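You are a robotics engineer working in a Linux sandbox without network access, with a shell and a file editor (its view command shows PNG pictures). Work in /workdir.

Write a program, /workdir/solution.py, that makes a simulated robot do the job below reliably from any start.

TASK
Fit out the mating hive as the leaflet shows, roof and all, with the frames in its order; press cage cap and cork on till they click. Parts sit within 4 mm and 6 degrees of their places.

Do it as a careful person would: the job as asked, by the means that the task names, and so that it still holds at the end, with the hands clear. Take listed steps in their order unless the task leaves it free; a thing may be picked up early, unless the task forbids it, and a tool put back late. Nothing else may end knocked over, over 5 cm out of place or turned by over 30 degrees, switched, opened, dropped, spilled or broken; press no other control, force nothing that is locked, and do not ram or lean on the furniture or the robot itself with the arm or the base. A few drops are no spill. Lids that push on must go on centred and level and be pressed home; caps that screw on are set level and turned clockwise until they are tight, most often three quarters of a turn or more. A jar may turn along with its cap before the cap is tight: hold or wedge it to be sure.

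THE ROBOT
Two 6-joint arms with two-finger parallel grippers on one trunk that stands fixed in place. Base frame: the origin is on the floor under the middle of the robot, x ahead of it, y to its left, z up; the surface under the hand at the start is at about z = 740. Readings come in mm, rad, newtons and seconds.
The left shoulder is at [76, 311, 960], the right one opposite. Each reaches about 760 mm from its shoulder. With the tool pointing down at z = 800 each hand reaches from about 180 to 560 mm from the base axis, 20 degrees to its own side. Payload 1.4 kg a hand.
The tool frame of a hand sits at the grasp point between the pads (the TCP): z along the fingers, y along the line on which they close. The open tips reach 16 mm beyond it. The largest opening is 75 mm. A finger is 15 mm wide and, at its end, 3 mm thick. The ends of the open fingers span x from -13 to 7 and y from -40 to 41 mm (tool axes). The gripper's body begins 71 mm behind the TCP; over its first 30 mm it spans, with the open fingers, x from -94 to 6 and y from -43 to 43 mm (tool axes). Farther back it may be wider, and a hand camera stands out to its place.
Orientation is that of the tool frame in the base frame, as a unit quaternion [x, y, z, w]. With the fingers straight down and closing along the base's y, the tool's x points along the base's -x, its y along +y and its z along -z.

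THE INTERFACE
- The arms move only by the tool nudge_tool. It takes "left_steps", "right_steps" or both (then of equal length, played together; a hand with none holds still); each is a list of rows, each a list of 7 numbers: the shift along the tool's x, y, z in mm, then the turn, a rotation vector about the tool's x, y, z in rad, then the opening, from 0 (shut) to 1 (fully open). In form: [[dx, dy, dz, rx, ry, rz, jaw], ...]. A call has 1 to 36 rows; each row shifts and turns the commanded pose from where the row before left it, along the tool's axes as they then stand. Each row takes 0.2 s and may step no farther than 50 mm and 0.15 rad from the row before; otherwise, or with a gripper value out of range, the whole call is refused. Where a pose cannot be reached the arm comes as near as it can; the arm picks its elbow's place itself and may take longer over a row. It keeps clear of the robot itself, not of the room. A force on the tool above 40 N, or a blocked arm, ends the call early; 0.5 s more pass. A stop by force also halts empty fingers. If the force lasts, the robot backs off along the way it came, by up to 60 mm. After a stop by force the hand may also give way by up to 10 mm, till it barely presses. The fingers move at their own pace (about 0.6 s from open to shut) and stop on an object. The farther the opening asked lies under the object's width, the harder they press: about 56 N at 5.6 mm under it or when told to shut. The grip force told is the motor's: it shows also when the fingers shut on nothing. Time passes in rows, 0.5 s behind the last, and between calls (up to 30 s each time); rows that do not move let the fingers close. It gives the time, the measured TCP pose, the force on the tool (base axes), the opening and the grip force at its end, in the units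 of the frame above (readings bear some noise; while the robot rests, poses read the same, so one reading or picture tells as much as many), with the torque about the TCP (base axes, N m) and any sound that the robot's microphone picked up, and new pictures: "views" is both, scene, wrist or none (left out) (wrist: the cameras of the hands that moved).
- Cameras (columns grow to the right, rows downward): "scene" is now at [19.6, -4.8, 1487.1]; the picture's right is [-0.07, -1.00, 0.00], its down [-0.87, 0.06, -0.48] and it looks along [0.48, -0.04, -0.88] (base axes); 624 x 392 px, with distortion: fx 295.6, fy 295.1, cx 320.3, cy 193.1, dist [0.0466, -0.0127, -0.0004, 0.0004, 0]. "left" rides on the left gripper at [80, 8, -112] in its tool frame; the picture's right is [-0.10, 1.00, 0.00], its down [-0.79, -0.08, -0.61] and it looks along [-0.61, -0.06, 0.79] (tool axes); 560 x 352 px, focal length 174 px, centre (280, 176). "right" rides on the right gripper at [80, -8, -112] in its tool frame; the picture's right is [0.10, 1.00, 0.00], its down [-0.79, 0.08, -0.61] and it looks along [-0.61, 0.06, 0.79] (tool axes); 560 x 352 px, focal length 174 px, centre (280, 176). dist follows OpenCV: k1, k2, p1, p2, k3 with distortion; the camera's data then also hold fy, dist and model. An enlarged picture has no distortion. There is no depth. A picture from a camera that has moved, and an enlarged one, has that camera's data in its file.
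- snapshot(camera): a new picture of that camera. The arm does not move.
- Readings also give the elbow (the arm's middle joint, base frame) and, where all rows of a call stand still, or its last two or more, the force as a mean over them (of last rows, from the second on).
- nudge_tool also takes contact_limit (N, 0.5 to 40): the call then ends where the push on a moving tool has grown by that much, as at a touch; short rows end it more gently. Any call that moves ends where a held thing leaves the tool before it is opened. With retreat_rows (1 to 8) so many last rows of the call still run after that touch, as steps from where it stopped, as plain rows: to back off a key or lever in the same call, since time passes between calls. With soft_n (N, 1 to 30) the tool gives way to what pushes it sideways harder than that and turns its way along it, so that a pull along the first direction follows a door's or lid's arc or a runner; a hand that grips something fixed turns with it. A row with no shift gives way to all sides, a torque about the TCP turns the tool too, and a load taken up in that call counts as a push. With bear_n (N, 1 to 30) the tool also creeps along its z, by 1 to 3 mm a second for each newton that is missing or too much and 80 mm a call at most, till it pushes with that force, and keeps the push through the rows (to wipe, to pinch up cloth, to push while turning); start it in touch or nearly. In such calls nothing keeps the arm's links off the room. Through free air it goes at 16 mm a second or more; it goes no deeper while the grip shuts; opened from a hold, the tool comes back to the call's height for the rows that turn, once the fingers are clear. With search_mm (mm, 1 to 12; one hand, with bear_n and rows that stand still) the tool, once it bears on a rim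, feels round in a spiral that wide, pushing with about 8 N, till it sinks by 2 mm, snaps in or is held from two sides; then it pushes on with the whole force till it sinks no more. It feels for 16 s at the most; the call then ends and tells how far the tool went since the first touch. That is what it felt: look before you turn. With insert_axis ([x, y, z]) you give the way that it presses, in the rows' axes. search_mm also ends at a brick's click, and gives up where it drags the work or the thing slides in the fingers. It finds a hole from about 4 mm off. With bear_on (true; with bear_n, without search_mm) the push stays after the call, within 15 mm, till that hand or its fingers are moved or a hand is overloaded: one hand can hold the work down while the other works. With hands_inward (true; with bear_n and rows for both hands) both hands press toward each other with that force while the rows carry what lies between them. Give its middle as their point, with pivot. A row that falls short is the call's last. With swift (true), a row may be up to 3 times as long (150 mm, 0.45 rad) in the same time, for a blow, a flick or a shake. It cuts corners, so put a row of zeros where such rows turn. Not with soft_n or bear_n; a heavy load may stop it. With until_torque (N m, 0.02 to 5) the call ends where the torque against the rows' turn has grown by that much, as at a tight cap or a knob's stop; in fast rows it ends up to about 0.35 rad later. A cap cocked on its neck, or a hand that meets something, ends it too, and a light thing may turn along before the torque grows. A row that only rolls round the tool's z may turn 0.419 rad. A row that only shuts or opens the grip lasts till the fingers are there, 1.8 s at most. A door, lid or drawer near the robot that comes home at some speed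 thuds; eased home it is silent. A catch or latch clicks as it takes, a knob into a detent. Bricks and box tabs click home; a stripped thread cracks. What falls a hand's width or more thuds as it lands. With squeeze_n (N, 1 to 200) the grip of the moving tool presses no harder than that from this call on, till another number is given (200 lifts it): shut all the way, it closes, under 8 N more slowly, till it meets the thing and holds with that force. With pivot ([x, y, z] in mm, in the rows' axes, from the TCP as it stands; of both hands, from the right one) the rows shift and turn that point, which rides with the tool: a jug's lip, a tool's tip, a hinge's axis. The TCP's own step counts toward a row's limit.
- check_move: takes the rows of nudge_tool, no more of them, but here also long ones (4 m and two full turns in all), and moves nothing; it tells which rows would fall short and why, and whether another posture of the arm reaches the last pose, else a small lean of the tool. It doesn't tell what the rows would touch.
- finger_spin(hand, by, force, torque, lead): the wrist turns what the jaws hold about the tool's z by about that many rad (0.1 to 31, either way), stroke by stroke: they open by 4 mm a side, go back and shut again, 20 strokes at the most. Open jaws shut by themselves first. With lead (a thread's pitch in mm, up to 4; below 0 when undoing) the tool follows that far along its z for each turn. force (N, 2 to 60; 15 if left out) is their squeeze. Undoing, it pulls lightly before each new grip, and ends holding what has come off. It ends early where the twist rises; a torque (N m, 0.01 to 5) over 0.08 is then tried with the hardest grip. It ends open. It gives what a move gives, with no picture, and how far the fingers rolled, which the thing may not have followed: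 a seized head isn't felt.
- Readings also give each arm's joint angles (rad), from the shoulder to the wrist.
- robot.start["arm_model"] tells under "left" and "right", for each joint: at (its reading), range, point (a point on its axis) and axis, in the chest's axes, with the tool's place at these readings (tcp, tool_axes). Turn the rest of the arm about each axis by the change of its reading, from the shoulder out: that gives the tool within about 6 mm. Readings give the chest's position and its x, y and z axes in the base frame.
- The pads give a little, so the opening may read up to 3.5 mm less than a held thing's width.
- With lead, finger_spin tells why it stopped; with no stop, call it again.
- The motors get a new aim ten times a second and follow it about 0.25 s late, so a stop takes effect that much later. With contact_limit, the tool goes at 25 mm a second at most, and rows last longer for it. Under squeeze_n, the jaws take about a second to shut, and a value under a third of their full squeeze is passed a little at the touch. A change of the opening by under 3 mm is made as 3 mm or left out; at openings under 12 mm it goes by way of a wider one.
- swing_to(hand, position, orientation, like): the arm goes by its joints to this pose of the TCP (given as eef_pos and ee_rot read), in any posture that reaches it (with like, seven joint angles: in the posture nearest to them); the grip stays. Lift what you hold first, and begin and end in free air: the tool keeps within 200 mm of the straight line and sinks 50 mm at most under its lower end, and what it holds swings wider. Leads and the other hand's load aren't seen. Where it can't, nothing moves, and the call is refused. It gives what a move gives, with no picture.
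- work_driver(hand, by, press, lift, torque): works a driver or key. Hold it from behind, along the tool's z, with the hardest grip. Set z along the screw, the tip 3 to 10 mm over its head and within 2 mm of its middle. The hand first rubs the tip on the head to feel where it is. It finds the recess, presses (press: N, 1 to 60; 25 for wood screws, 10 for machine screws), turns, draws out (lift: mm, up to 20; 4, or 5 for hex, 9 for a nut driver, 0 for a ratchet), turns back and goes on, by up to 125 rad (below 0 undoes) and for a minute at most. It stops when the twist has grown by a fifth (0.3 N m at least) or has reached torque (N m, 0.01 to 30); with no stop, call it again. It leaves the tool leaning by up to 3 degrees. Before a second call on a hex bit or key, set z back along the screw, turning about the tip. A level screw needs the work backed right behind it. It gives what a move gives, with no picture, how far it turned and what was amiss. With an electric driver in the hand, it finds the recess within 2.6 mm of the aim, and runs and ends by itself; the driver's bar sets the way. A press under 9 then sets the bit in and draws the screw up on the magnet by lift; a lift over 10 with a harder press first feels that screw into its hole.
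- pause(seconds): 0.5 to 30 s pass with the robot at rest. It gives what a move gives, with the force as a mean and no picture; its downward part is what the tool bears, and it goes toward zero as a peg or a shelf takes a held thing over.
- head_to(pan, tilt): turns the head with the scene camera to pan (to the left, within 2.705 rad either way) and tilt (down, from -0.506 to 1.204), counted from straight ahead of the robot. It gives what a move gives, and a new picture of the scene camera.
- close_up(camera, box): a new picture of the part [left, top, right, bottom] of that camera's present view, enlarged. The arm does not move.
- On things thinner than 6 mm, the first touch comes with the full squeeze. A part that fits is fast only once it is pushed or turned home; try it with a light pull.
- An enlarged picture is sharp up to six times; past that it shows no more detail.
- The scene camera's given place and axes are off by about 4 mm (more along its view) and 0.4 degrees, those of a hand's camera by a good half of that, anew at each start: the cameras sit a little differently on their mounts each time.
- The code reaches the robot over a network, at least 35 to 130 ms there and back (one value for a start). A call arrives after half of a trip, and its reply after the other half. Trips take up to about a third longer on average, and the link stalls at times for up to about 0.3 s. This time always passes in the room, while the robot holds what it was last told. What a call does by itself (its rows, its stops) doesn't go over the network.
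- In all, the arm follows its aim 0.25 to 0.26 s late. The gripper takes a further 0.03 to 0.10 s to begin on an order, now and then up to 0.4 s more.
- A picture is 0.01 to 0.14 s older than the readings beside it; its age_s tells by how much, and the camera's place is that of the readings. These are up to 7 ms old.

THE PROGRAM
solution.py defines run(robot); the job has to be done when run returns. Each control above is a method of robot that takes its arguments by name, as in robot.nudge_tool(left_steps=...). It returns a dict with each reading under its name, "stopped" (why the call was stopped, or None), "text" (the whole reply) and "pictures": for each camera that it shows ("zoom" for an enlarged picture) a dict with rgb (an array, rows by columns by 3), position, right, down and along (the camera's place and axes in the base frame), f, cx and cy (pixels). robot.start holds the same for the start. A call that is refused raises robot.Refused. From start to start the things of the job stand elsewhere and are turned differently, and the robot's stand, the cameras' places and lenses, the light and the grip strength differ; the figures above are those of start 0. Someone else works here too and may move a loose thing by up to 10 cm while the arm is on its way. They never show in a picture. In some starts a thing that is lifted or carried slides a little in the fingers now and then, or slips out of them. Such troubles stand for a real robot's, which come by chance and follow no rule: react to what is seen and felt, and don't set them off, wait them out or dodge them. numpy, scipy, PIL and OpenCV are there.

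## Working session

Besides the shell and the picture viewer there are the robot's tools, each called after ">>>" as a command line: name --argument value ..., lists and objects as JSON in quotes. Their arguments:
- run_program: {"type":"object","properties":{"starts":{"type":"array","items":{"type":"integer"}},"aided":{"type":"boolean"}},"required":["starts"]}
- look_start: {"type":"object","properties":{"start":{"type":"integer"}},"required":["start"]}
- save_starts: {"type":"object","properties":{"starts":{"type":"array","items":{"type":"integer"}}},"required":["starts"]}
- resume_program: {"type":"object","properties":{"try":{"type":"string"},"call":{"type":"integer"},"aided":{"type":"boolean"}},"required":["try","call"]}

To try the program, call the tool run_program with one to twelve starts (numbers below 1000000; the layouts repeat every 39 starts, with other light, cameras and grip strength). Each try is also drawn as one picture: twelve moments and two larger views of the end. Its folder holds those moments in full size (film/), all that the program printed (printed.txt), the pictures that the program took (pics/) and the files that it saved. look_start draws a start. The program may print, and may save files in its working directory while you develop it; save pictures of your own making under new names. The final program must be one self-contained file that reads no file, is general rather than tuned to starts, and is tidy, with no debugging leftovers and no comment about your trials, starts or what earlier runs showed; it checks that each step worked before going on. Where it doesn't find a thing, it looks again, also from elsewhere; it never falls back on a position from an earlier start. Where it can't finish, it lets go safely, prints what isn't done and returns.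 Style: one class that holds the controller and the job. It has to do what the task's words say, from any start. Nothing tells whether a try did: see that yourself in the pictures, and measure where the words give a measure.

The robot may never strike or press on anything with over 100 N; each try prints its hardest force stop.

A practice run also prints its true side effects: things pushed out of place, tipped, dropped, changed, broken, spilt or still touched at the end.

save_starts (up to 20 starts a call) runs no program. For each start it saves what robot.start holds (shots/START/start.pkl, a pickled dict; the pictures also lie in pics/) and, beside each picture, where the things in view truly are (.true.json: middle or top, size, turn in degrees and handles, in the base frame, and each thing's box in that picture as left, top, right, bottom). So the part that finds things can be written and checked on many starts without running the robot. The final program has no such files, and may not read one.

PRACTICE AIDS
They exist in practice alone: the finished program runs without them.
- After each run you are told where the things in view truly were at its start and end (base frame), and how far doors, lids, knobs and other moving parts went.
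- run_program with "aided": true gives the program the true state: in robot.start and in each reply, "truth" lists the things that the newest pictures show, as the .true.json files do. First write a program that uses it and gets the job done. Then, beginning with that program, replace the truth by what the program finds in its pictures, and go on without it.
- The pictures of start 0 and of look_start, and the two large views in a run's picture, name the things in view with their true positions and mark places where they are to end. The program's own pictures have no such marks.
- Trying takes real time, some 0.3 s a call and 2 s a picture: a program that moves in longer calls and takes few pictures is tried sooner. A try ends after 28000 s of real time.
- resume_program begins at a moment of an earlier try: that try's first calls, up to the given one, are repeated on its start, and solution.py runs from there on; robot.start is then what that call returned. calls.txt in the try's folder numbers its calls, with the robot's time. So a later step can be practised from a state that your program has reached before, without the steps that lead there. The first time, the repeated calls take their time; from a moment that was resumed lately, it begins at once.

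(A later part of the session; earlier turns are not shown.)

```bash
cd /workdir; cat src/60_plan.py src/62_slide.py
```

```text
# ---------------------------------------------------------------- clearances

ROBOT = body("robot", pose())


def gaps(balls, bodies, far=40.0):
    """Distance from each ball to the nearest body, up to a limit."""
    flat = np.array(balls.reshape(-1, 4).T, np.float32, order="C")
    points, radii, least = flat[:3], flat[3], np.full(flat.shape[1], far, np.float32)
    for thing in bodies:
        form, corners = thing.shape, np.float32(corners_of(thing))[..., None]
        near = np.flatnonzero(np.maximum(corners.min(0) - points, points - corners.max(0)).max(0) < least + radii)
        if len(near):
            local = np.float32(thing.at[:3, :3].T @ (points[:, near] - thing.at[:3, 3:]))
            offsets = np.abs(local[:, None] - np.float32(form.middles.T[..., None]))
            offsets[0, form.round] = np.hypot(offsets[0, form.round], offsets[1, form.round])
            offsets[1, form.round] = 0
            outside = offsets - np.float32(form.halves.T[..., None])
            distance = np.sqrt((np.maximum(outside, 0) ** 2).sum(0)) + np.minimum(outside.max(0), 0)
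            least[near] = np.minimum(least[near], distance.min(0) - radii[near])
    return least.reshape(balls.shape[:-1])


def over_table(balls):
    return (balls[..., 2] - balls[..., 3] - TABLE).min(-1)


def off_robot(balls):
    """How far the balls stay from where the robot's guard against itself begins."""
    return gaps(np.concatenate([balls[..., :3], balls[..., 3:].clip(20)], -1), [ROBOT]).min(-1)


@cache
def filling(kind):
    """Balls that fill a thing's outline."""
    form = SHAPES[kind]
    counts = np.ceil(2 * form.half / np.clip(form.half.max() / 3.5, 12, 30)).astype(int)
    cell = form.half / counts
    middles = np.array(list(product(*[np.linspace(-h, h, n) for h, n in zip(form.half - cell, counts)]))) + form.middle
    balls = np.c_[middles, np.full(len(middles), 0.8 * np.linalg.norm(cell))]
    return balls[gaps(balls, [body(kind, pose())]) < 0]


# ---------------------------------------------------------------- grasps

def all_round(middle, width, cost):
    return [(middle, np.array([np.cos(a), np.sin(a), 0]), width, cost) for a in np.arange(6) * np.pi / 6]


# Where the fingers may pinch a thing: the middle, the line of closing, the width, and how poor a hold it is.
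FRAME_PINCHES = [((0, 0, 87), X, 19, 0), ((0, 22, 87), X, 19, 1.5), ((0, 67, 89), Z, 10, 5), ((0, 54, 50), X, 19, 6)]
PINCHES = {
    "box": ([((x, 0, 120), X, 14.4, 0) for x in (-111.8, 111.8)]
            + [((x, y, 110), Y, 14.5, 1) for x in (-80, -10, 75) for y in (-72.7, 72.7)]),
    "guard": ([((0, -17, 47), X, 8, 0), ((0, -21, 52), X, 8, 0.5)]
              + [((side * x, -2, z), Y, 4, 0.5) for x, z in ((22, 46), (31, 38), (32, 48)) for side in (1, -1)]),
    "landing board": [((0, -30, 19), X, 14, 0), ((0, -30, 19), Y, 14, 0.3)],
    "foundation frame": FRAME_PINCHES, "brood frame": FRAME_PINCHES, "honey frame": FRAME_PINCHES,
    "feeder": [((0, 0, 84), X, 46, 0), ((21.25, 0, 82), X, 3.5, 0.5), ((21.25, -20, 82), X, 3.5, 1.5),
               ((21.25, 20, 82), X, 3.5, 1.5), ((0, 66, 89), Z, 10, 4)],
    "float": all_round((0, 0, 78), 11.4, 0) + all_round((0, 0, 40), 11.4, 1),
    "crown board": [((x, 0, 18), Y, 11, abs(x) / 20) for x in (-25, 0, 25)],
    "cage": ([((0, 0, 62), X, 18, 0), ((0, 13, 62), X, 18, 1), ((0, 0, 62), Y, 40, 0.5), ((0, 10, 40), X, 12, 1),
              ((0, 0, 30), Y, 34, 1)] + all_round((0, 0, 69), 11.4, 1)),
    "cap": [((0, 0, 8), X, 19, 0), ((0, 0, 6), Z, 12, 1)],
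    "cork": [((0, 0, 18), X, 35.6, 0), ((0, 0, 12), Z, 24, 1)],
    "roof": [((0, 0, 57), Y, 17, 0), ((14, 0, 57), Y, 17, 2)]}
PAD = np.array([(x, 0, z, 0) for x in np.arange(-5, 6, 2) for z in np.arange(-5, 16, 2)], float)
SPARE_OPENINGS = np.array([9, 15, 26])
BACKING = pose(np.outer([0, 14, 32, 55], -Z))
HANDS = list(SIDE)


@cache
def grasps_of(kind):
    """Tool poses in a thing's own axes that pinch it well; those that its symmetry makes alike share a row."""
    options = []
    for middle, axis, width, cost in PINCHES[kind]:
        for angle, flip, shallow in product(np.arange(30) * 12 * DEG, (1, -1), (1, 6, 10, 13)):
            along = carry(spin(axis, angle), X if axis[2] else Z)
            options.append((frame_of(middle - shallow * along, flip * axis, along), width, cost))
    tools, widths, costs = (np.array(column) for column in zip(*options))
    itself = [body(kind, pose())]
    own = gaps(carry_balls(tools[:, None] @ BACKING, hand_balls("left", widths[:, None] + 8)), itself, 4.0).min((1, 2))
    pads = PAD + np.multiply.outer(widths[:, None] / 2 - 1.2, [0, 1, 0, 0])
    area = 4 * (gaps(carry_balls(tools, pads), itself, 1.0) < 0).sum(1)
    keep = (own > 2) & (area >= 36)
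    tools = likenesses(kind) @ tools[keep, None]
    return Record(tools=tools.reshape(-1, 4, 4), alike=tools.shape[1], widths=np.repeat(widths[keep], tools.shape[1]),
                  costs=np.repeat(costs[keep] + (4 - own[keep]) / 2 + 130 / area[keep], tools.shape[1]))


def shun(kind, tool):
    """Makes the grasps dearer that resemble one which has failed."""
    grasps = grasps_of(kind)
    offsets = inverse(tool) @ grasps.tools
    near = np.exp(-(turn_of(offsets) ** 2).sum(1) / 0.3 ** 2 - (offsets[:, :3, 3] ** 2).sum(1) / 15 ** 2)
    grasps.costs = grasps.costs + 3 * np.repeat(near.reshape(-1, grasps.alike).max(1), grasps.alike)


def strain(room):
    """The cost of coming close to a joint's limit."""
    return np.where(room > 0.05, 2 * ((0.3 - room).clip(0) / 0.2) ** 2, np.inf)


def crowding(margin):
    """The cost of coming close to another thing."""
    return np.where(margin > 1, ((8 - margin).clip(0) / 4) ** 2, np.inf)


def rough_costs(grasps, ways):
    """For each way (poses of a thing, from its rest outward), hand and grasp: a cost that heeds only reach and table."""
    costs, heights = np.full((len(ways), 2, len(grasps.tools)), np.inf), {}
    for row, way in zip(costs, ways):
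        level = way[0, 2].round(3).tobytes()
        if level not in heights:
            heights[level] = over_table(carry_balls(way[0] @ grasps.tools, hand_balls("left", grasps.widths + 9)))
        above = np.flatnonzero(heights[level] > 0.5)
        for side, hand in enumerate(HANDS):
            some = above[solve(hand, way[0] @ grasps.tools[above])[1] > 0.05]
            tools = np.array([way[0] @ grasps.tools[some] @ BACKING[-1], *(way[[0, -1], None] @ grasps.tools[some])])
            row[side, some] = strain(solve(hand, tools)[1].min(0)) + grasps.costs[some] + 1 + tools[1, :, 2, 2]
    return costs


def exact_costs(tools, widths, way, hand, obstacles):
    """What nearness to other things adds to the cost of some grasps, and the best opening for each."""
    empty, laden = way[0] @ tools[:, None] @ BACKING, way @ tools[:, None]
    q, room = solve(hand, np.concatenate([empty, laden], 1))
    links = arm_balls(hand, q)[..., 4:, :]

    def hands(poses, spare):
        return carry_balls(poses, hand_balls(hand, widths[:, None] + spare))

    def clearance(balls):
        return gaps(balls, obstacles, 13.0).min((1, 2))

    margins = np.array([np.minimum(clearance(hands(empty, spare)), spare / 2) for spare in SPARE_OPENINGS])
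    margin = np.minimum(margins.max(0), np.minimum(clearance(hands(laden, 0)), clearance(links) - 4))
    own = off_robot(np.concatenate([hands(np.concatenate([empty, laden], 1), 9), links], 2)).min(1)
    allowed = (own > 3) & (room.min(1) > 0.05) & (over_table(links).min(1) > 10)
    spare = SPARE_OPENINGS[(margins + 0.02 * SPARE_OPENINGS[:, None]).argmax(0)]
    return np.where(allowed, crowding(margin) + ((40 - own).clip(0) / 10) ** 2, np.inf), widths + spare


def refine(costs, openings, merits, grasps, way, obstacles):
    """Makes the most promising rough costs (by hand and grasp) of a way exact; those then have an opening."""
    for side, hand in enumerate(HANDS):
        if not openings[side].any():
            some = np.flatnonzero(np.isfinite(costs[side]))
            balls = carry_balls(way[0] @ grasps.tools[some], hand_balls(hand, grasps.widths[some] + 9))
            costs[side, some[(gaps(balls, obstacles, 2.0).min(1) < 1) | (off_robot(balls) < 3)]] = np.inf
    merits = np.where(openings > 0, np.inf, costs + merits)
    sides, best = np.unravel_index(np.argsort(merits, axis=None)[:min(30, np.isfinite(merits).sum())], merits.shape)
    for side in set(sides):
        some = best[sides == side]
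        extra, openings[side, some] = exact_costs(grasps.tools[some], grasps.widths[some], way, HANDS[side], obstacles)
        costs[side, some] += extra


def best_hold(grasps, way, obstacles, priors=0.0):
    """The hand and grasp that suit a way best, given what each costs beforehand; None if none will do."""
    costs = rough_costs(grasps, [way])[0] + priors
    openings = np.zeros_like(costs)
    while np.isfinite(costs).any():
        side, index = np.unravel_index(costs.argmin(), costs.shape)
        if openings[side, index]:
            return Record(hand=HANDS[side], tool=grasps.tools[index], width=grasps.widths[index], leave=way, join=way,
                          openings=[openings[side, index]] * 2, cost=costs[side, index])
        refine(costs, openings, 0, grasps, way, obstacles)
    return None


def choose_moves(grasps, start, goals, stops, obstacles):
    """The best chain of moves that takes a thing from a way to one of the goals, by as few stops as will do.

    Each move tells the hand, the grasp, the ways that it leaves and joins, and the opening at both.
    """
    ways, count = [start, *goals], len(grasps.tools)
    ends = np.arange(1, len(ways))
    costs = rough_costs(grasps, ways).reshape(len(ways), -1, grasps.alike)
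    openings = np.zeros_like(costs)

    def best_chain(length):
        layers = [np.array([0])] + [np.arange(ends[-1] + 1, len(ways))] * (length - 1) + [ends]
        least, reached, holding = costs.min(2), [np.zeros(1)], []
        for here, there in zip(layers, layers[1:]):
            holding.append((reached[-1][:, None] + least[here]).min(0))
            reached.append((holding[-1] + least[there]).min(1))
        row, chain = ends[reached[-1].argmin()], []
        for layer, held, before in zip(layers[-2::-1], holding[::-1], reached[-2::-1]):
            hold = (held + least[row]).argmin()
            chain.insert(0, (layer[(before + least[layer, hold]).argmin()], row, hold))
            row = chain[0][0]
        return reached[-1].min(), chain

    def move(source, target, hold):
        options = [hold * grasps.alike + costs[row, hold].argmin() for row in (source, target)]
        first, second = (grasps.tools[option % count] for option in options)
        return Record(hand=HANDS[options[0] // count], tool=first, width=grasps.widths[options[0] % count],
                      leave=ways[source], join=ways[target] @ second @ inverse(first),
                      openings=[openings[row].ravel()[option] for row, option in zip((source, target), options)],
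                      cost=costs[[source, target], hold].min(1).sum())

    for length in (1, 2, 3) if goals else ():
        if length == 2:
            more = stops() if np.isfinite(costs[0]).any() and np.isfinite(costs[1:]).any() else []
            if not more:
                break
            ways += more
            costs = np.r_[costs, rough_costs(grasps, more).reshape(len(more), -1, grasps.alike)]
            openings = np.r_[openings, np.zeros_like(costs[-len(more):])]
        for _ in range(120):
            total, chain = best_chain(length)
            if np.isinf(total):
                break
            unsure = [(row, other) for *rows, hold in chain for row, other in (rows, rows[::-1])
                      if not openings[row, hold, costs[row, hold].argmin()]]
            if not unsure:
                return [move(*link) for link in chain]
            for row, other in unsure:
                merits = np.repeat(costs[other].min(1), grasps.alike).reshape(2, count)
                refine(costs[row].reshape(2, count), openings[row].reshape(2, count), merits, grasps, ways[row], obstacles)
    return None


def lifting_way(kind, at, obstacles):
    """Poses straight up from a thing's rest till it is clear of what stands around it."""
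    heights = np.arange(30, 160, 14)
    clear = gaps(carry_balls(pose(np.outer(heights, Z)) @ at, filling(kind)), obstacles).min(1) > 5
    return pose(np.outer(np.linspace(0, heights[clear.argmax()], 4), Z)) @ at


def free_stops(kind, rest, obstacles, kept_clear, ground):
    """Ways to set a thing down in one of its rests where the table is free; ground holds the lines that bound the table."""
    spots = np.array(list(product(np.arange(230, 700, 20), np.arange(-560, 561, 20), [0])))
    turned = spin(Z, np.arange(0, full_turn(kind, rest), 30 * DEG)) @ rest
    balls = carry_balls(pose(spots)[:, None] @ turned, filling(kind))
    inside = -(balls[..., :2] @ ground[:, :2].T + ground[:, 2]).max((-1, -2))
    room = np.minimum(gaps(balls, obstacles, 60.0).min(-1), gaps(balls, kept_clear, 60.0).min(-1) + 12)
    reach = np.min([np.abs(np.linalg.norm((spots - shoulder(hand))[:, :2], axis=1) - 400) for hand in HANDS], axis=0)
    merit = np.where((inside > 0) & (room > 15), room - (reach[:, None] - 80).clip(0) / 4, -np.inf)
    stops = []
    while np.isfinite(merit).any() and len(stops) < 120:
        best = merit.max(1).argmax()
        stops += [pose(np.outer([0, 12, 30], Z) + spots[best]) @ at for at in turned[np.isfinite(merit[best])]]
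        merit[np.linalg.norm(spots - spots[best], axis=1) < 50] = -np.inf
    return stops


# ---------------------------------------------------------------- paths through free air

def span(hand, first, second):
    """A measure (mm) of the way between two postures."""
    levers = np.array([480, 480, 400, 330, 300, 260])
    return np.linalg.norm((first - second) * levers, axis=-1)


def find_path(hand, start, end, clearance, dice):
    """Postures from start to end whose straight joins keep clear; clearance gives the margin of postures."""
    def clear(firsts, seconds):
        counts = (span(hand, firsts, seconds) / 18).astype(int) + 2
        join = np.repeat(np.arange(len(counts)), counts)
        shares = np.concatenate([np.linspace(0, 1, count) for count in counts])[:, None]
        postures = firsts[join] + shares * (seconds - firsts)[join]
        needed = np.minimum(*(margin + wanted / 140 * span(hand, postures, q) - 1.5 for margin, q in zip(at_ends, (start, end))))
        return np.bincount(join, clearance(postures) < needed.clip(max=wanted)) == 0

    def grow(tree):
        """Adds branches, mostly upward ones, to a list of paths."""
        stems = [tree[k] for k in dice.integers(len(tree), size=100)]
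        tips = np.array([stem[-1] for stem in stems])
        tools, wander = forward(hand, tips), dice.uniform(0, 1, (100, 1)) ** 2
        turned = pose(turn=0.45 * wander * dice.normal(size=(100, 3))) @ tools
        turned[:, :3, 3] = tools[:, :3, 3] + 80 * wander * dice.normal(size=(100, 3)) + np.outer(dice.uniform(0, 180, 100), Z)
< truncated lines 276-308 >
...0, 0, -21, 12)), ((-9, 0, 7, 4), (-39, 0, -21, 9)))])
STRIDE, STRIDES_A_STAGE, STAGES = 2.5, 8, 6
FINGER_ERRORS = pose([(0, 0, 0), (2, 2, -3), (-2, -2, 1)])
SHOVABLE = ("guard", "landing board", "roof", "crown board")


def wrench_at(points, forces):
    return np.concatenate(np.broadcast_arrays(forces, np.cross(points, forces)), -1)


def drag_loads(kind, poses, points):
    """The wrench (base axes) that a hand must give at each of some points to slide a thing through poses."""
    feet = carry(poses, SHAPES[kind].hull)
    rubs = RUBS[kind] * unit(np.gradient(feet, axis=0)) * [1, 1, 0]
    twisting = np.cross(feet - points[:, None], rubs).mean(1) * Z
    return wrench_at(points, rubs.mean(1)) + np.c_[0 * twisting, twisting]


def choose_stroke(kind, route, obstacles):
    """The hold that takes a thing farthest along a route; None if there is none."""
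    grasps = grasps_of(kind)
    for count in np.unique(np.ceil(len(route) * np.array([0.1, 0.2, 0.3, 0.4, 0.5, 0.65, 0.8, 1])).astype(int).clip(2))[::-1]:
        way = route[:count]
        hold = best_hold(grasps, way, obstacles, rough_costs(grasps, [way[::-1]])[0])
        if hold:
            return hold
    return None


def touch(form, at, tools):
    """Where the shut fingers come nearest to a thing: the gap, the point, and the direction in which they would press."""
    each, balls = np.arange(len(tools)), carry(tools, PUSHER[:, :3])
    local = np.float32((balls - at[..., None, :3, 3]) @ at[..., :3, :3])[:, :, None]
    toward = (local.clip(*np.float32([form.middles - form.halves, form.middles + form.halves])) - local).reshape(len(tools), -1, 3)
    apart = np.sqrt(np.einsum("nkj,nkj->nk", toward, toward)) - np.repeat(PUSHER[:, 3], len(form.pieces))
    nearest = np.nan_to_num(apart).argmin(1)
    toward = (at[..., :3, :3] @ toward[each, nearest, :, None])[..., 0]
    return apart[each, nearest], balls[each, nearest // len(form.pieces)] + toward, unit(toward)


def shoved(thing, tools, directions):
    """The poses of a thing at each stage of level strokes against its side; NaN once the fingers ride over or under it."""
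    form, at, poses = thing.shape, np.tile(thing.at, (len(tools), 1, 1)), []
    gyration = 0.55 * np.linalg.norm(form.half[:2] if thing.at[2, 2] > 0.9 else form.half)
    for stride in range(1, STAGES * STRIDES_A_STAGE + 1):
        gap, point, normal = touch(form, at, pose(stride * STRIDE * directions) @ tools)
        middle = carry(at, form.middle)
        lever = np.cross(Z, point - middle) / gyration
        sticking = directions - lever * ((lever * directions).sum(1) / (1 + (lever ** 2).sum(1)))[:, None]
        facing, wanted = (np.arctan2(v[:, 1], v[:, 0]) for v in (normal, sticking))
        angle = facing + wrap(wanted - facing).clip(-0.4, 0.4)
        force = np.c_[np.cos(angle), np.sin(angle), 0 * angle]
        twist = 0.7 * (lever * force).sum(1)
        amount = (-gap).clip(0) / ((force + lever * twist[:, None]) * normal).sum(1).clip(0.2)
        amount[(gap < 0) & ((normal[:, 2] < -0.55) | (normal[:, 2] > 0.25))] = np.nan
        at = pose(middle + amount[:, None] * force, np.outer(np.nan_to_num(amount * twist / gyration), Z)) @ pose(-middle) @ at
        poses.append(at)
    return np.array(poses[STRIDES_A_STAGE - 1::STRIDES_A_STAGE])


def lowered(thing, tools):
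    """Tool poses moved down till the shut fingers meet a thing."""
    for _ in range(8):
        tools = pose(np.outer(touch(thing.shape, thing.at, tools)[0].clip(max=20), -Z)) @ tools
    return tools


def drawn(thing, tools, directions):
    """The poses of a thing at each stage of strokes that bear on it; NaN where the fingers would slip or tip it."""
    gap, point, normal = touch(thing.shape, thing.at, lowered(thing, pose(5 * Z) @ tools))
    corners = corners_of(thing)
    feet = corners[corners[:, 2] < TABLE + 4, None, :2] + list(product((-6, 6), repeat=2))
    footing = ConvexHull(feet.reshape(-1, 2)).equations
    force = 0.6 * directions - Z
    holds = (gap < 1) & ((unit(force) * normal).sum(1) > 0.85) & (normal[:, 2] < -0.6)
    for foot in (point, point + (point[:, 2:] - TABLE) * force):
        holds &= (foot[:, :2] @ footing[:, :2].T + footing[:, 2]).max(1) < 0
    lengths = STRIDE * STRIDES_A_STAGE * np.arange(1, STAGES + 1)
    return pose(np.multiply.outer(lengths, np.where(holds[:, None], directions, np.nan))) @ thing.at


def strokes_on(thing, hand, bearing, obstacles, dice):
    """Random level strokes of the shut fingers on a thing or against it, with the poses that it may take on each."""
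    corners, count = corners_of(thing), 30000
    tips = dice.uniform(corners.min(0) + [-20, -20, 4], corners.max(0) + [20, 20, 8], (count, 3))
    azimuths = np.arctan2(*(tips - shoulder(hand)).T[1::-1]) + dice.uniform(-0.7, 0.7, count)
    tools = (pose(tips) @ spin(Z, azimuths) @ spin(Y, np.pi - dice.uniform(0, 70 * DEG, count))
             @ spin(Z, dice.uniform(-1.8, 1.8, count)) @ pose(-14.5 * Z))
    tools = tools[(solve(hand, tools)[1] > 0.05) & (np.abs(gaps(carry_balls(tools, PUSHER), [thing]).min(1) - 9) < 3)][:3000]
    if bearing and len(tools):
        tools = lowered(thing, tools)
    balls = carry_balls(pose(6 * Z * bearing) @ tools[:, None] @ BACKING, hand_balls(hand, 0))
    clear = np.minimum(gaps(balls, [*obstacles, thing], 6.0).min((1, 2)) - 1, over_table(balls[:, 0]) - 6 * bearing)
    tools = np.repeat(tools[clear > 2][:300], 4, axis=0)
    if not len(tools):
        return []
    directions = carry(spin(Z, dice.uniform(0, 2 * np.pi, len(tools))), X)
    outcomes = np.array([(drawn if bearing else shoved)(thing, tools @ error, directions) for error in FINGER_ERRORS])
    return [Record(hand=hand, bearing=bearing, tool=tools[k], shift=STRIDE * STRIDES_A_STAGE * (stage + 1) * directions[k],
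                   poses=outcomes[:, :stage + 1, k])
            for stage, k in zip(*np.nonzero(np.abs(outcomes - thing.at).max((-1, -2)).min(0) > 0.05))]


def choose_shove(thing, useful, obstacles, dice):
    """A stroke of the shut fingers that brings a thing nearer to where it can be taken; None if no stroke helps.

    useful tells for each hand which grasps count.
    """
    grasps, some = grasps_of(thing.kind), [dice.permutation(np.flatnonzero(row))[:50] for row in useful]

    def graspable(poses, heeded=()):
        best = -np.inf
        for hand, numbers in zip(HANDS, some):
            tools = poses[..., None, :, :] @ grasps.tools[numbers]
            margin = 100 * solve(hand, tools)[1].clip(max=0.25)
            if heeded:
                balls = carry_balls(tools, hand_balls(hand, grasps.widths[numbers] + 9))
                margin = np.minimum(margin, np.minimum(gaps(balls, heeded).min(-1), off_robot(balls) - 10) / 2 + 15)
            best = np.maximum(best, margin.max(-1, initial=-np.inf))
        return best

    def price(stroke):
        return np.linalg.norm(stroke.shift) / 20 + 3 * (not stroke.bearing)

    kinds = [True] + [False] * (thing.kind in SHOVABLE) if corners_of(thing)[:, 2].min() < TABLE + 3 else []
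    strokes = [stroke for hand, bearing in product(HANDS, kinds) for stroke in strokes_on(thing, hand, bearing, obstacles, dice)]
    if not strokes:
        return None
    hopes = graspable(np.array([stroke.poses[:, -1] for stroke in strokes])).mean(1) - list(map(price, strokes))
    room = gaps(carry_balls(thing.at, filling(thing.kind)), obstacles).min().clip(max=5) - 1
    best, least, trials = None, graspable(thing.at, obstacles) + 1, 0
    for number in np.argsort(-hopes):
        stroke = strokes[number]
        if hopes[number] < least or trials > 500:
            break
        stroke.way = pose(np.outer(np.linspace(0, 1, 6), stroke.shift)) @ stroke.tool
        q, reach = solve(stroke.hand, stroke.way)
        if reach.min() < 0.04 or gaps(carry_balls(stroke.poses, filling(thing.kind)), obstacles).min() < room:
            continue
        balls = np.concatenate([*carry_balls(np.r_[stroke.way, stroke.way[-1] @ BACKING], hand_balls(stroke.hand, 0)),
                                *arm_balls(stroke.hand, q)[:, 4:]])
        if min(gaps(balls, obstacles, 8.0).min(), off_robot(balls) - 10) > 6:
            merit, trials = graspable(stroke.poses[:, -1], obstacles).mean() - price(stroke), trials + 1
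            best, least = (stroke, merit) if merit > least else (best, least)
    return best


def lanes_of(thing, found):
    """Bodies that stand for the room which some moves of a thing, or a stroke on it, take up."""
    if isinstance(found, list):
        return [body("hand", way[k] @ move.tool) for move in found for way in (move.leave, move.join) for k in (0, -1)]
    return [body(thing.kind, at) for at in found.poses[0]] + [body("hand", at) for at in found.way[::-2]]


# ---------------------------------------------------------------- where the box should stand

CLEARING = {"roof": 40, "crown board": 25, "guard": 12, "landing board": 8, "cage": 7, "feeder": 6, "float": 5, "cap": 4, "cork": 4}


def turned_about(thing):
    """Ways of a thing as it lies, were it turned all round at a handy place."""
    level = pose(middle_of(thing) * [-1, -1, 0]) @ thing.at
    return pose((400, 300, 0), np.outer(np.arange(12) * 30 * DEG, Z))[:, None] @ np.array([level, level])


def needs_of(things):
    """For each part still to be fitted: its way in the box's axes, the grasps that suit it, and what it costs to get them."""
    needs, fitted = [], {"box": body("box", pose())}
    for part in STEPS:
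        thing, way, grasps = things.get(part.name), fitted[part.base].at @ part.way, grasps_of(part.kind)
        if thing and not thing.base:
            farther = np.linalg.norm([middle_of(thing) - shoulder(hand) for hand in HANDS], axis=1)
            handover = np.where(farther > farther.min(), np.inf if np.linalg.norm(thing.shape.half) > 120 else 14, 0)
            pickable = np.isfinite(rough_costs(grasps, turned_about(body(part.kind, rests_of(part.kind)[0])))).any((0, 1))
            costs = np.minimum(rough_costs(grasps, [pose(upward(0, 30)) @ thing.at])[0],
                               np.where(pickable, handover[:, None] + 8 + grasps.costs, np.inf))
            costs = np.repeat(costs.reshape(2, -1, grasps.alike).min(2), grasps.alike, axis=1)
            some = np.flatnonzero(np.isfinite(costs).any(0))
            margins = gaps(carry_balls(way[0] @ grasps.tools[some], hand_balls("left", grasps.widths[some] + 9)),
                           fitted.values()).min(1)
            costs[:, some] += crowding(margins)
            some = np.random.default_rng(0).permutation(some[margins > 1])[:200]
            needs.append(Record(way=way, priors=costs[:, some], fitted=list(fitted.values()), grasps=Record(
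                tools=grasps.tools[some], widths=grasps.widths[some], costs=grasps.costs[some])))
        fitted[part.name] = body(part.kind, fitted[part.base].at @ part.seat)
    return needs


def floor_gaps(kind, poses, thing):
    """How far a thing stands from the floor that another one would cover in some poses."""
    middle, half = SHAPES[kind].middle[:2], SHAPES[kind].half[:2]
    balls = carry_balls(thing.at, filling(thing.kind))
    balls = balls[balls[:, 2] < TABLE + 150]
    outside = np.abs(carry(inverse(poses), balls[:, :3])[..., :2] - middle) - half
    return (np.linalg.norm(outside.clip(0), axis=-1) + outside.max(-1).clip(max=0) - balls[:, 3]).min(-1)


def smoothed(route):
    """A route with its corners rounded off."""
    fine = np.concatenate([route[:1]] + [between(a, b, np.array([0.5, 1])) for a, b in zip(route, route[1:])])
    return np.array([fine[0], *[between(a, b, 0.5) for a, b in zip(fine, fine[2:])], fine[-1]])


def choose_stand(things, ground, kept_clear=()):
    """A route for the box to where its parts can be fitted best, and the things in its way."""
    box = things["box"]
    others = [thing for thing in things.values() if thing is not box and not thing.base]
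    sweepers = [box] + [thing for thing in things.values() if thing.kind == "landing board" and thing.base]
    offsets = np.stack(np.meshgrid(np.arange(-9, 5), np.arange(-6, 7), np.arange(30), indexing="ij"), -1)
    numbers = np.arange(offsets[..., 0].size).reshape(offsets.shape[:3])
    offsets, start = offsets.reshape(-1, 3), numbers[9, 6, 0]
    poses = pose(box.at[:3, 3] + offsets * [20, 20, 0], np.outer(heading(box.at) + 12 * DEG * offsets[:, 2], Z))
    apart = np.min([[floor_gaps(own.kind, poses @ inverse(box.at) @ own.at, thing) for thing in others] for own in sweepers], axis=0)
    blocked = apart < np.minimum(apart[:, [start]] - 1, 7)
    prices = np.array([CLEARING.get(thing.kind, 1000) for thing in others])
    feet = carry(poses, box.shape.hull)
    off_table = ((feet[..., :2] @ ground[:, :2].T + ground[:, 2]).max((1, 2)) > 15) | (feet[..., 0].min(1) < 225)
    links = []
    for shift in product((-1, 0, 1), repeat=3):
        ends = np.roll(numbers, shift, (0, 1, 2)).ravel()
        lengths = 0.01 + 0.3 * np.linalg.norm(shift) + prices @ (blocked[:, ends] & ~blocked) + 1000 * off_table[ends]
        links.append(np.c_[lengths, numbers.ravel(), ends][np.abs(offsets[ends] - offsets)[:, :2].max(1) < 2])
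    lengths, *pairs = np.concatenate(links).T
    totals, before = dijkstra(csr_matrix((lengths, np.array(pairs, int))), indices=start, return_predecessors=True)
    totals += 4 * (totals > 0) + 500 * np.any([floor_gaps("box", poses, lane) < 5 for lane in kept_clear], axis=0)
    if not all(things[part.name].base for part in STEPS[:2]):
        totals += prices.clip(max=60) @ np.array([floor_gaps("apron", poses, thing) < 0 for thing in others])
    nodes, needs = np.flatnonzero((totals < totals.min() + 100) & (offsets.sum(1) % 2 == 0)), needs_of(things)
    hopeless = 15 if kept_clear else 150

    def rough(need, nodes):
        return (rough_costs(need.grasps, poses[nodes, None] @ need.way) + need.priors).min((1, 2), initial=np.inf).clip(max=hopeless)

    for need in needs:
        totals[nodes] += rough(need, nodes)
        nodes = nodes[totals[nodes] < totals[nodes].min() + 40]
    lasting, best, least = [thing for thing in others if CLEARING.get(thing.kind, 1000) > 20], start, np.inf
    for node in sorted(nodes, key=totals.__getitem__)[:80]:
        for need in needs:
            if totals[node] < least and need.way[0, 2, 3] < 60 and need.way[0, 1, 3] < -60:
                hive = [body(thing.kind, poses[node] @ thing.at) for thing in need.fitted]
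                hold = best_hold(need.grasps, poses[node] @ need.way, lasting + hive, need.priors)
                totals[node] += min(hold.cost if hold else np.inf, hopeless) - rough(need, [node])[0]
        if totals[node] < least:
            best, least = node, totals[node]
    route = [best]
    while route[0] != start:
        route.insert(0, before[route[0]])
    return Record(route=poses[route], blockers=[thing for thing, hit in zip(others, blocked[:, route].any(1)) if hit])
```

```bash
cd /workdir; sed -n 268,302p src/60_plan.py; sed -n 1,14p src/62_slide.py; cat src/70_robot.py src/72_look.py
```

```text
    def grow(tree):
        """Adds branches, mostly upward ones, to a list of paths."""
        stems = [tree[k] for k in dice.integers(len(tree), size=100)]
        tips = np.array([stem[-1] for stem in stems])
        tools, wander = forward(hand, tips), dice.uniform(0, 1, (100, 1)) ** 2
        turned = pose(turn=0.45 * wander * dice.normal(size=(100, 3))) @ tools
        turned[:, :3, 3] = tools[:, :3, 3] + 80 * wander * dice.normal(size=(100, 3)) + np.outer(dice.uniform(0, 180, 100), Z)
        postures, room = solve(hand, turned)
        postures[room < 0.06] = tips[room < 0.06] + 0.15 * dice.normal(size=((room < 0.06).sum(), 6))
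        good = (solve(hand, forward(hand, postures))[1] > 0.06) & clear(tips, postures)
        tree += [np.r_[stems[k], postures[[k]]] for k in np.flatnonzero(good)]

    def length(path):
        return span(hand, path[:-1], path[1:]).sum() + 40 * len(path)

    def shortened(path):
        skip = np.flatnonzero(clear(np.tile(path[0], (len(path) - 1, 1)), path[1:])).max(initial=0) + 1
        return np.r_[path[:1], shortened(path[skip:])] if skip < len(path) - 1 else path[[0, -1]]

    at_ends, outs, ins = clearance(np.array([start, end])), [start[None]], [end[None]]
    for wanted in (28, 28, 28, 28, 14, 14, 14, 7, 7, 7, 7):
        firsts, seconds = (np.array([path[-1] for path in tree]) for tree in (outs, ins))
        joins = span(hand, firsts[:, None], seconds)
        totals = np.add.outer(*([length(path) for path in tree] for tree in (outs, ins))) + joins
        some = np.r_[np.argsort(totals, axis=None)[:30], np.argsort(joins, axis=None)[:20], dice.permutation(joins.size)[:25]]
        for batch in np.array_split(sorted(set(some), key=totals.item), len(some) // 15 + 1):
            first, second = np.unravel_index(batch, totals.shape)
            for k in np.flatnonzero(clear(firsts[first], seconds[second]))[:1]:
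                return shortened(np.r_[outs[first[k]], ins[second[k]][::-1]])
        grow(outs)
        grow(ins)
    return None


# ---------------------------------------------------------------- sliding things over the table

RUBS = {"box": 6.0, "roof": 2.5}  # the force (N) that it takes
BEARING = 6.0  # the force (N) with which the fingers bear on a thing to draw it along
PUSHER = np.concatenate([np.linspace(tip, root, 12) for tip, root in (  # balls that stand for the shut fingers
    ((3, 0, 13, 3), (-1, 0, -21, 9)), ((-3, 0, 13, 3), (-20, 0, -21, 12)), ((-9, 0, 7, 4), (-39, 0, -21, 9)))])
STRIDE, STRIDES_A_STAGE, STAGES = 2.5, 8, 6
FINGER_ERRORS = pose([(0, 0, 0), (2, 2, -3), (-2, -2, 1)])
SHOVABLE = ("guard", "landing board", "roof", "crown board")


def wrench_at(points, forces):
    return np.concatenate(np.broadcast_arrays(forces, np.cross(points, forces)), -1)

# ---------------------------------------------------------------- the controller and the job

PARKING = {hand: pose((130, 560 * side, 1000), (0, np.pi, 0)) for hand, side in SIDE.items()}
OVERVIEW = np.array([(300, 640, TABLE), (300, -660, TABLE), (190, 0, TABLE), (800, 0, TABLE + 90)])
TABLE_SPOTS = np.array(list(product(np.arange(230, 830, 25), np.arange(-575.0, 576, 25))))
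LARGE = ("box", "roof", "crown board", "leaflet", "foundation frame", "honey frame", "brood frame", "second brood frame",
         "rack", "feeder", "parts block")
SMALL = ("cap", "cork", "landing board", "float", "cage", "guard")
PARTS = ("box", *(part.name for part in STEPS))
KINDS = {name: name for name in LARGE + SMALL} | {part.name: part.kind for part in STEPS}


class HiveFitter:
    """Keeps track of the arms and of the things on the table, and fits out the hive.

    A move that goes wrong raises RuntimeError; the job then frees its hands, looks again and plans anew.
    """

    def __init__(self, robot):
        self.robot = robot
        self.arms = {hand: new_arm(hand, robot.start) for hand in HANDS}
        self.head = None
        self.things = {}
        self.lost = {}
        self.ground = None
        self.at_hand = None
        self.fetched = []
        self.clicked = set()
        self.heard = ""
        self.dice = np.random.default_rng(0)
        grasps_of.cache_clear()

    def obstacles(self, *but):
        return [thing for thing in self.things.values() if not any(thing is other for other in but)]

    def riders(self, base):
        """A thing and all that has been fitted on it."""
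        return [base] + [rider for thing in self.things.values() if thing.base == base.name for rider in self.riders(thing)]

    def shift(self, thing, at):
        change = at @ inverse(thing.at)
        for rider in self.riders(thing):
            rider.at = change @ rider.at

    def forget(self, thing):
        """Drops what was known of a thing; the arms keep off the place where it was last till it is found."""
        for rider in self.riders(thing):
            self.lost[rider.name] = body("heap", pose((*middle_of(rider)[:2], TABLE)))
            self.clicked.discard(rider.name)
            del self.things[rider.name]

    # ------------------------------------------------------------ moving

    def order(self, control, **arguments):
        """Calls one of the robot's controls and takes in the readings."""
        try:
            reply = getattr(self.robot, control)(**arguments)
        except self.robot.Refused as refusal:
            raise RuntimeError(f"{control} was refused: {refusal}") from refusal
        for hand, arm in self.arms.items():
            if hand + "_opening" in reply:
                note_posture(arm, joints_of(reply, hand))
                arm.opening = reply[hand + "_opening"]
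                if arm.held:
                    arm.held.at = tool_of(arm) @ arm.grip
        self.heard += "".join(line for line in reply.get("text", "").splitlines() if line.startswith("heard"))
        return reply

    def swing(self, arm, aim):
        at = forward(arm.hand, aim)
        self.order("swing_to", hand=arm.hand, position=at[:3, 3].tolist(),
                   orientation=Rotation.from_matrix(at[:3, :3]).as_quat().tolist())
        arm.aim = aim

    def relax(self, arm):
        """Sets an arm's aim to where it is, so that it presses on nothing."""
        self.swing(arm, within_limits(arm.q + arm.sag))

    def nudge(self, arm, aims, **options):
        aims = within_limits(aims)
        rows = rows_through(forward(arm.hand, np.r_[[arm.aim], aims]), arm.jaw)
        arm.aim, arm.parked = aims[-1], False
        for first in range(0, len(rows), 36):
            reply = self.order("nudge_tool", **{arm.hand + "_steps": rows[first:first + 36]}, **options)
            if reply["stopped"] or "out of reach" in reply["text"]:
                self.relax(arm)
                raise RuntimeError(f"the {arm.hand} arm was {reply['stopped'] or 'short of its aim'}")

    def drive(self, arm, path, speed, loads=None):
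        """Leads an arm along postures. loads gives the wrenches for tool poses in touch; in free air it learns its lag."""
        start = arm.q
        path = paced(arm.hand, np.r_[[start], path - offsets_of(arm)], speed)
        aims, senses = aims_for(arm, path)
        if loads:
            path = np.r_[[start], path] + offsets_of(arm)
            aims += [give(arm.hand, q, wrench) for q, wrench in zip(path, loads(forward(arm.hand, path)))]
        self.nudge(arm, aims)
        if not loads:
            lag = (arm.aim - arm.q - arm.sag - senses * arm.slack) * (senses * (arm.q - start) > 0.03)
            arm.slack = (arm.slack + 0.1 * senses * lag).clip(0.5 * SLACK, 2 * SLACK)
            arm.sag = arm.sag + (0.5 if arm.held else 0.1) * lag

    def glide(self, arm, poses, speed=12, loads=None):
        """Leads the tool in straight lines through poses."""
        corners = [tool_of(arm), *poses]
        line = np.concatenate([between(a, b, np.linspace(0, 1, 7)[1:]) for a, b in zip(corners, corners[1:])])
        path, room = solve(arm.hand, line)
        if room.min() < -0.04:
            raise RuntimeError(f"the {arm.hand} arm doesn't reach")
        self.drive(arm, path, speed, loads)

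    def settle(self, arm, goal, point, weights, within, tries=5):
        """Corrects the arm till a point on the tool is where the goal would put it."""
        for _ in range(tries):
            miss, aim = correction(arm, goal, point, weights)
            if miss < within:
                return
            self.nudge(arm, [(arm.aim + aim) / 2, aim])

    def travel(self, arm, goal, opening=None):
        """Takes the tool through free air to a pose, the other arm out of its way."""
        if goal is not PARKING[arm.hand]:
            self.park(self.arms[OTHER[arm.hand]])
        arm.jaw = arm.jaw if opening is None else min(opening, FULL_OPENING)
        own, obstacles = hand_balls(arm.hand, max(arm.opening, arm.jaw)), [*self.obstacles(arm.held), *self.lost.values()]
        if arm.held:
            own = np.r_[own, carry_balls(arm.grip, filling(arm.held.kind))]

        def clearance(postures):
            balls = np.concatenate([carry_balls(forward(arm.hand, postures), own),
                                    arm_balls(arm.hand, postures)[..., 3:, :]], -2)
            sides = (780 - np.abs(balls[..., 1]) - balls[..., 3]).min(-1)
            as_read = off_robot(carry_balls(forward(arm.hand, postures - offsets_of(arm)), own[:len(HAND)]))
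            return np.min([gaps(balls, obstacles).min(-1), over_table(balls), off_robot(balls), as_read, sides], axis=0)

        end, room = solve(arm.hand, goal)
        path = find_path(arm.hand, arm.q + offsets_of(arm), end, clearance, self.dice) if room > -0.02 else None
        if path is None:
            raise RuntimeError(f"the {arm.hand} arm finds no way")
        self.drive(arm, np.concatenate([np.linspace(a, b, 6)[1:] for a, b in zip(path, path[1:])]), 26 if arm.held else 34)

    def park(self, arm):
        if not arm.parked:
            self.travel(arm, PARKING[arm.hand])
            arm.parked = True

    def set_jaws(self, arm, opening):
        arm.jaw = min(opening, FULL_OPENING)
        self.nudge(arm, [arm.aim] * 2)

    # ------------------------------------------------------------ looking

    def blind_balls(self):
        return np.concatenate([np.r_[carry_balls(tool_of(arm), hand_balls(hand, arm.opening)) + [0, 0, 0, 2],
                                     arm_balls(hand, arm.q + offsets_of(arm)) + [0, 0, 0, 12]]
                               for hand, arm in self.arms.items()])

    def hand_view(self, arm, focus=None):
        """A picture from a hand, enlarged around some points if they are given."""
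        arm.lens.at = eye_of(arm)
        if focus is None:
            picture = self.order("snapshot", camera=arm.hand)["pictures"][arm.hand]
        else:
            picture = self.order("close_up", camera=arm.hand, box=box_around(arm.lens, focus, 1.5, 3.2))["pictures"]["zoom"]
        view = view_of(picture, eye_of(arm), self.blind_balls())
        view.table = arm.table = balance(view, arm.table)
        view.play, view.errors = eye_play(arm)
        return view

    def head_view(self, focus):
        """A picture from the head, enlarged around some points."""
        picture = self.order("close_up", camera="scene", box=box_around(self.head, focus, 2, 6))["pictures"]["zoom"]
        view = view_of(picture, self.head.at, self.blind_balls())
        view.table = balance(view, self.head.table)
        view.play = freedoms(view.at, [3, 3, 2, 0.15 * DEG, 0.15 * DEG, 0.15 * DEG])
        return view

    def match(self, views, carrier=None, unsure=None, loose=None, width=1):
        """Fits the views' cameras and the things in them to each other; the first view is the carrier's.

        An unsure thing may have slid, a loose one may also be tilted or raised; width widens all that.
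        What the views don't bear out stays as it was known.
        """
        def distance(thing):
            least = np.inf
            for view in views:
                pixels, depth = project(view, np.r_[corners_of(thing), [middle_of(thing)]])
                least = min(least, depth[(depth > 20) & ((pixels > 0) & (pixels < view.size)).all(1)].min(initial=np.inf) / view.f)
            return least

        held = carrier and carrier.held
        chief = [thing for thing in (held, unsure, loose) if thing]
        others = sorted((thing for thing in self.obstacles(*chief) if thing.kind != "leaflet"), key=distance)
        wanted = chief + [thing for thing in others[:8] if distance(thing) < 2.5]
        play = [([view] + [held] * bool(held and view is views[0]), view.play) for view in views]
        for thing in wanted:
            radius = np.linalg.norm(thing.shape.half)
            if thing is held:
                play.append(([thing], width * freedoms(tool_of(carrier), [2.5, 1.2, 2.5, 1.5 * DEG, 4 * DEG, 1.5 * DEG])))
            elif thing is loose or (thing is unsure and not thing.base and not lies_firmly(thing)):
                play.append(in_the_air(thing, 2.5 * width, width * min(2.5 / radius, 0.06)))
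            else:
                spread = 2.5 * width if thing is unsure else 0.4 if thing.base else 0.8
                play.append((self.riders(thing), on_table(thing, spread, spread / radius)[1]))
        before = [thing.at for thing in wanted]
        result = fit(views, list(self.things.values()), wanted, play)
        for thing, at in zip(wanted, before):
            if support(result, thing) < 0.2 and not thing.base:
                self.shift(thing, at)
        return result

    def best_match(self, views, trials, judge):
        """Tries ways to match views, each from what was known, and keeps the best; the last only if none is well borne out."""
        members = [*views, *self.things.values()]
        known, best = [member.at for member in members], None
        for prepare in trials:
            if prepare is trials[-1] and best.merit > WELL_BORNE + 0.03:
                break
            for member, at in zip(members, known):
                member.at = at
            result = prepare()
            result.merit, result.poses = judge(result), [member.at for member in members]
            best = result if not best or result.merit > best.merit + 0.03 else best
        for member, at in zip(members, best.poses):
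            member.at = at
        return best

    def look(self, arm, focus=None, unsure=None, loose=None, guesses=(), with_head=False):
        """Takes a picture from a hand and learns from it where the hand, its load and the things around are.

        guesses are other poses that the unsure or loose thing may have. Gives the fit.
        """
        views, chief = [self.hand_view(arm, focus)], unsure or loose
        if with_head:
            views.append(self.head_view(np.concatenate([corners_of(thing) for thing in (arm.held, chief) if thing])))

        def trial(width, at=None):
            if at is not None:
                self.shift(chief, at)
            if arm.held:
                arm.held.at = tool_of(arm) @ arm.first_grip
            return self.match(views, arm, unsure, loose, width)

        def judge(result):
            return np.mean([support(result, thing) for thing in (arm.held, chief) if thing] or [support(result)])

        trials = [partial(trial, 1), *[partial(trial, 1, at) for at in guesses], partial(trial, 3)]
        result = self.best_match(views, trials, judge)
        if support(result) > 0.2:
            errors, arm.calibrated = views[0].errors, True
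            arm.error = arm.error + errors @ result.amounts[:6]
            arm.doubt = arm.doubt - 0.9 * errors @ (np.eye(6) - result.covariance[:6, :6]) @ errors.T
        if arm.held:
            if support(result, arm.held) > 0.25:
                arm.grip = inverse(tool_of(arm)) @ arm.held.at
            if mismatch(arm.held.kind, arm.grip, arm.first_grip) > 8:
                arm.first_grip = arm.grip
            arm.held.at = tool_of(arm) @ arm.grip
        result.views = views
        return result

    def sight(self, arm, thing, **options):
        """Looks at a thing that the hand is about to work on; it may have been moved meanwhile."""
        before = thing.at
        result = self.look(arm, unsure=thing, **options)
        if support(result, thing) < WELL_BORNE and not thing.base:
            if max(self.refind(thing, result.views, 125), support(result, thing) - 0.05) < 0.22 and thing.kind != "box":
                self.forget(thing)
                raise RuntimeError(f"the {thing.name} is gone")
        if mismatch(thing.kind, thing.at, before) > 22:
            raise RuntimeError(f"the {thing.name} isn't where it was")

    def refind(self, thing, views, reach):
        """Searches views for a thing that has slid from its known place; gives how well its pose is then borne out."""
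        others, centre = self.obstacles(*self.riders(thing)), pose(middle_of(thing) * [1, 1, 0])
        rest = spin(Z, -heading(thing.at)) @ inverse(centre) @ thing.at
        known = credit(proof(views, others + [thing], thing))
        found = search(views, others, thing.kind, [rest], centre[:2, 3], (reach, reach))
        if found and credit(found.proof) > max(known + 0.08, 0.35):
            turns = found.at @ likenesses(thing.kind)
            self.shift(thing, turns[np.linalg.norm(turn_of(turns @ inverse(thing.at)), axis=1).argmin()])
            return credit(found.proof)
        return known
```

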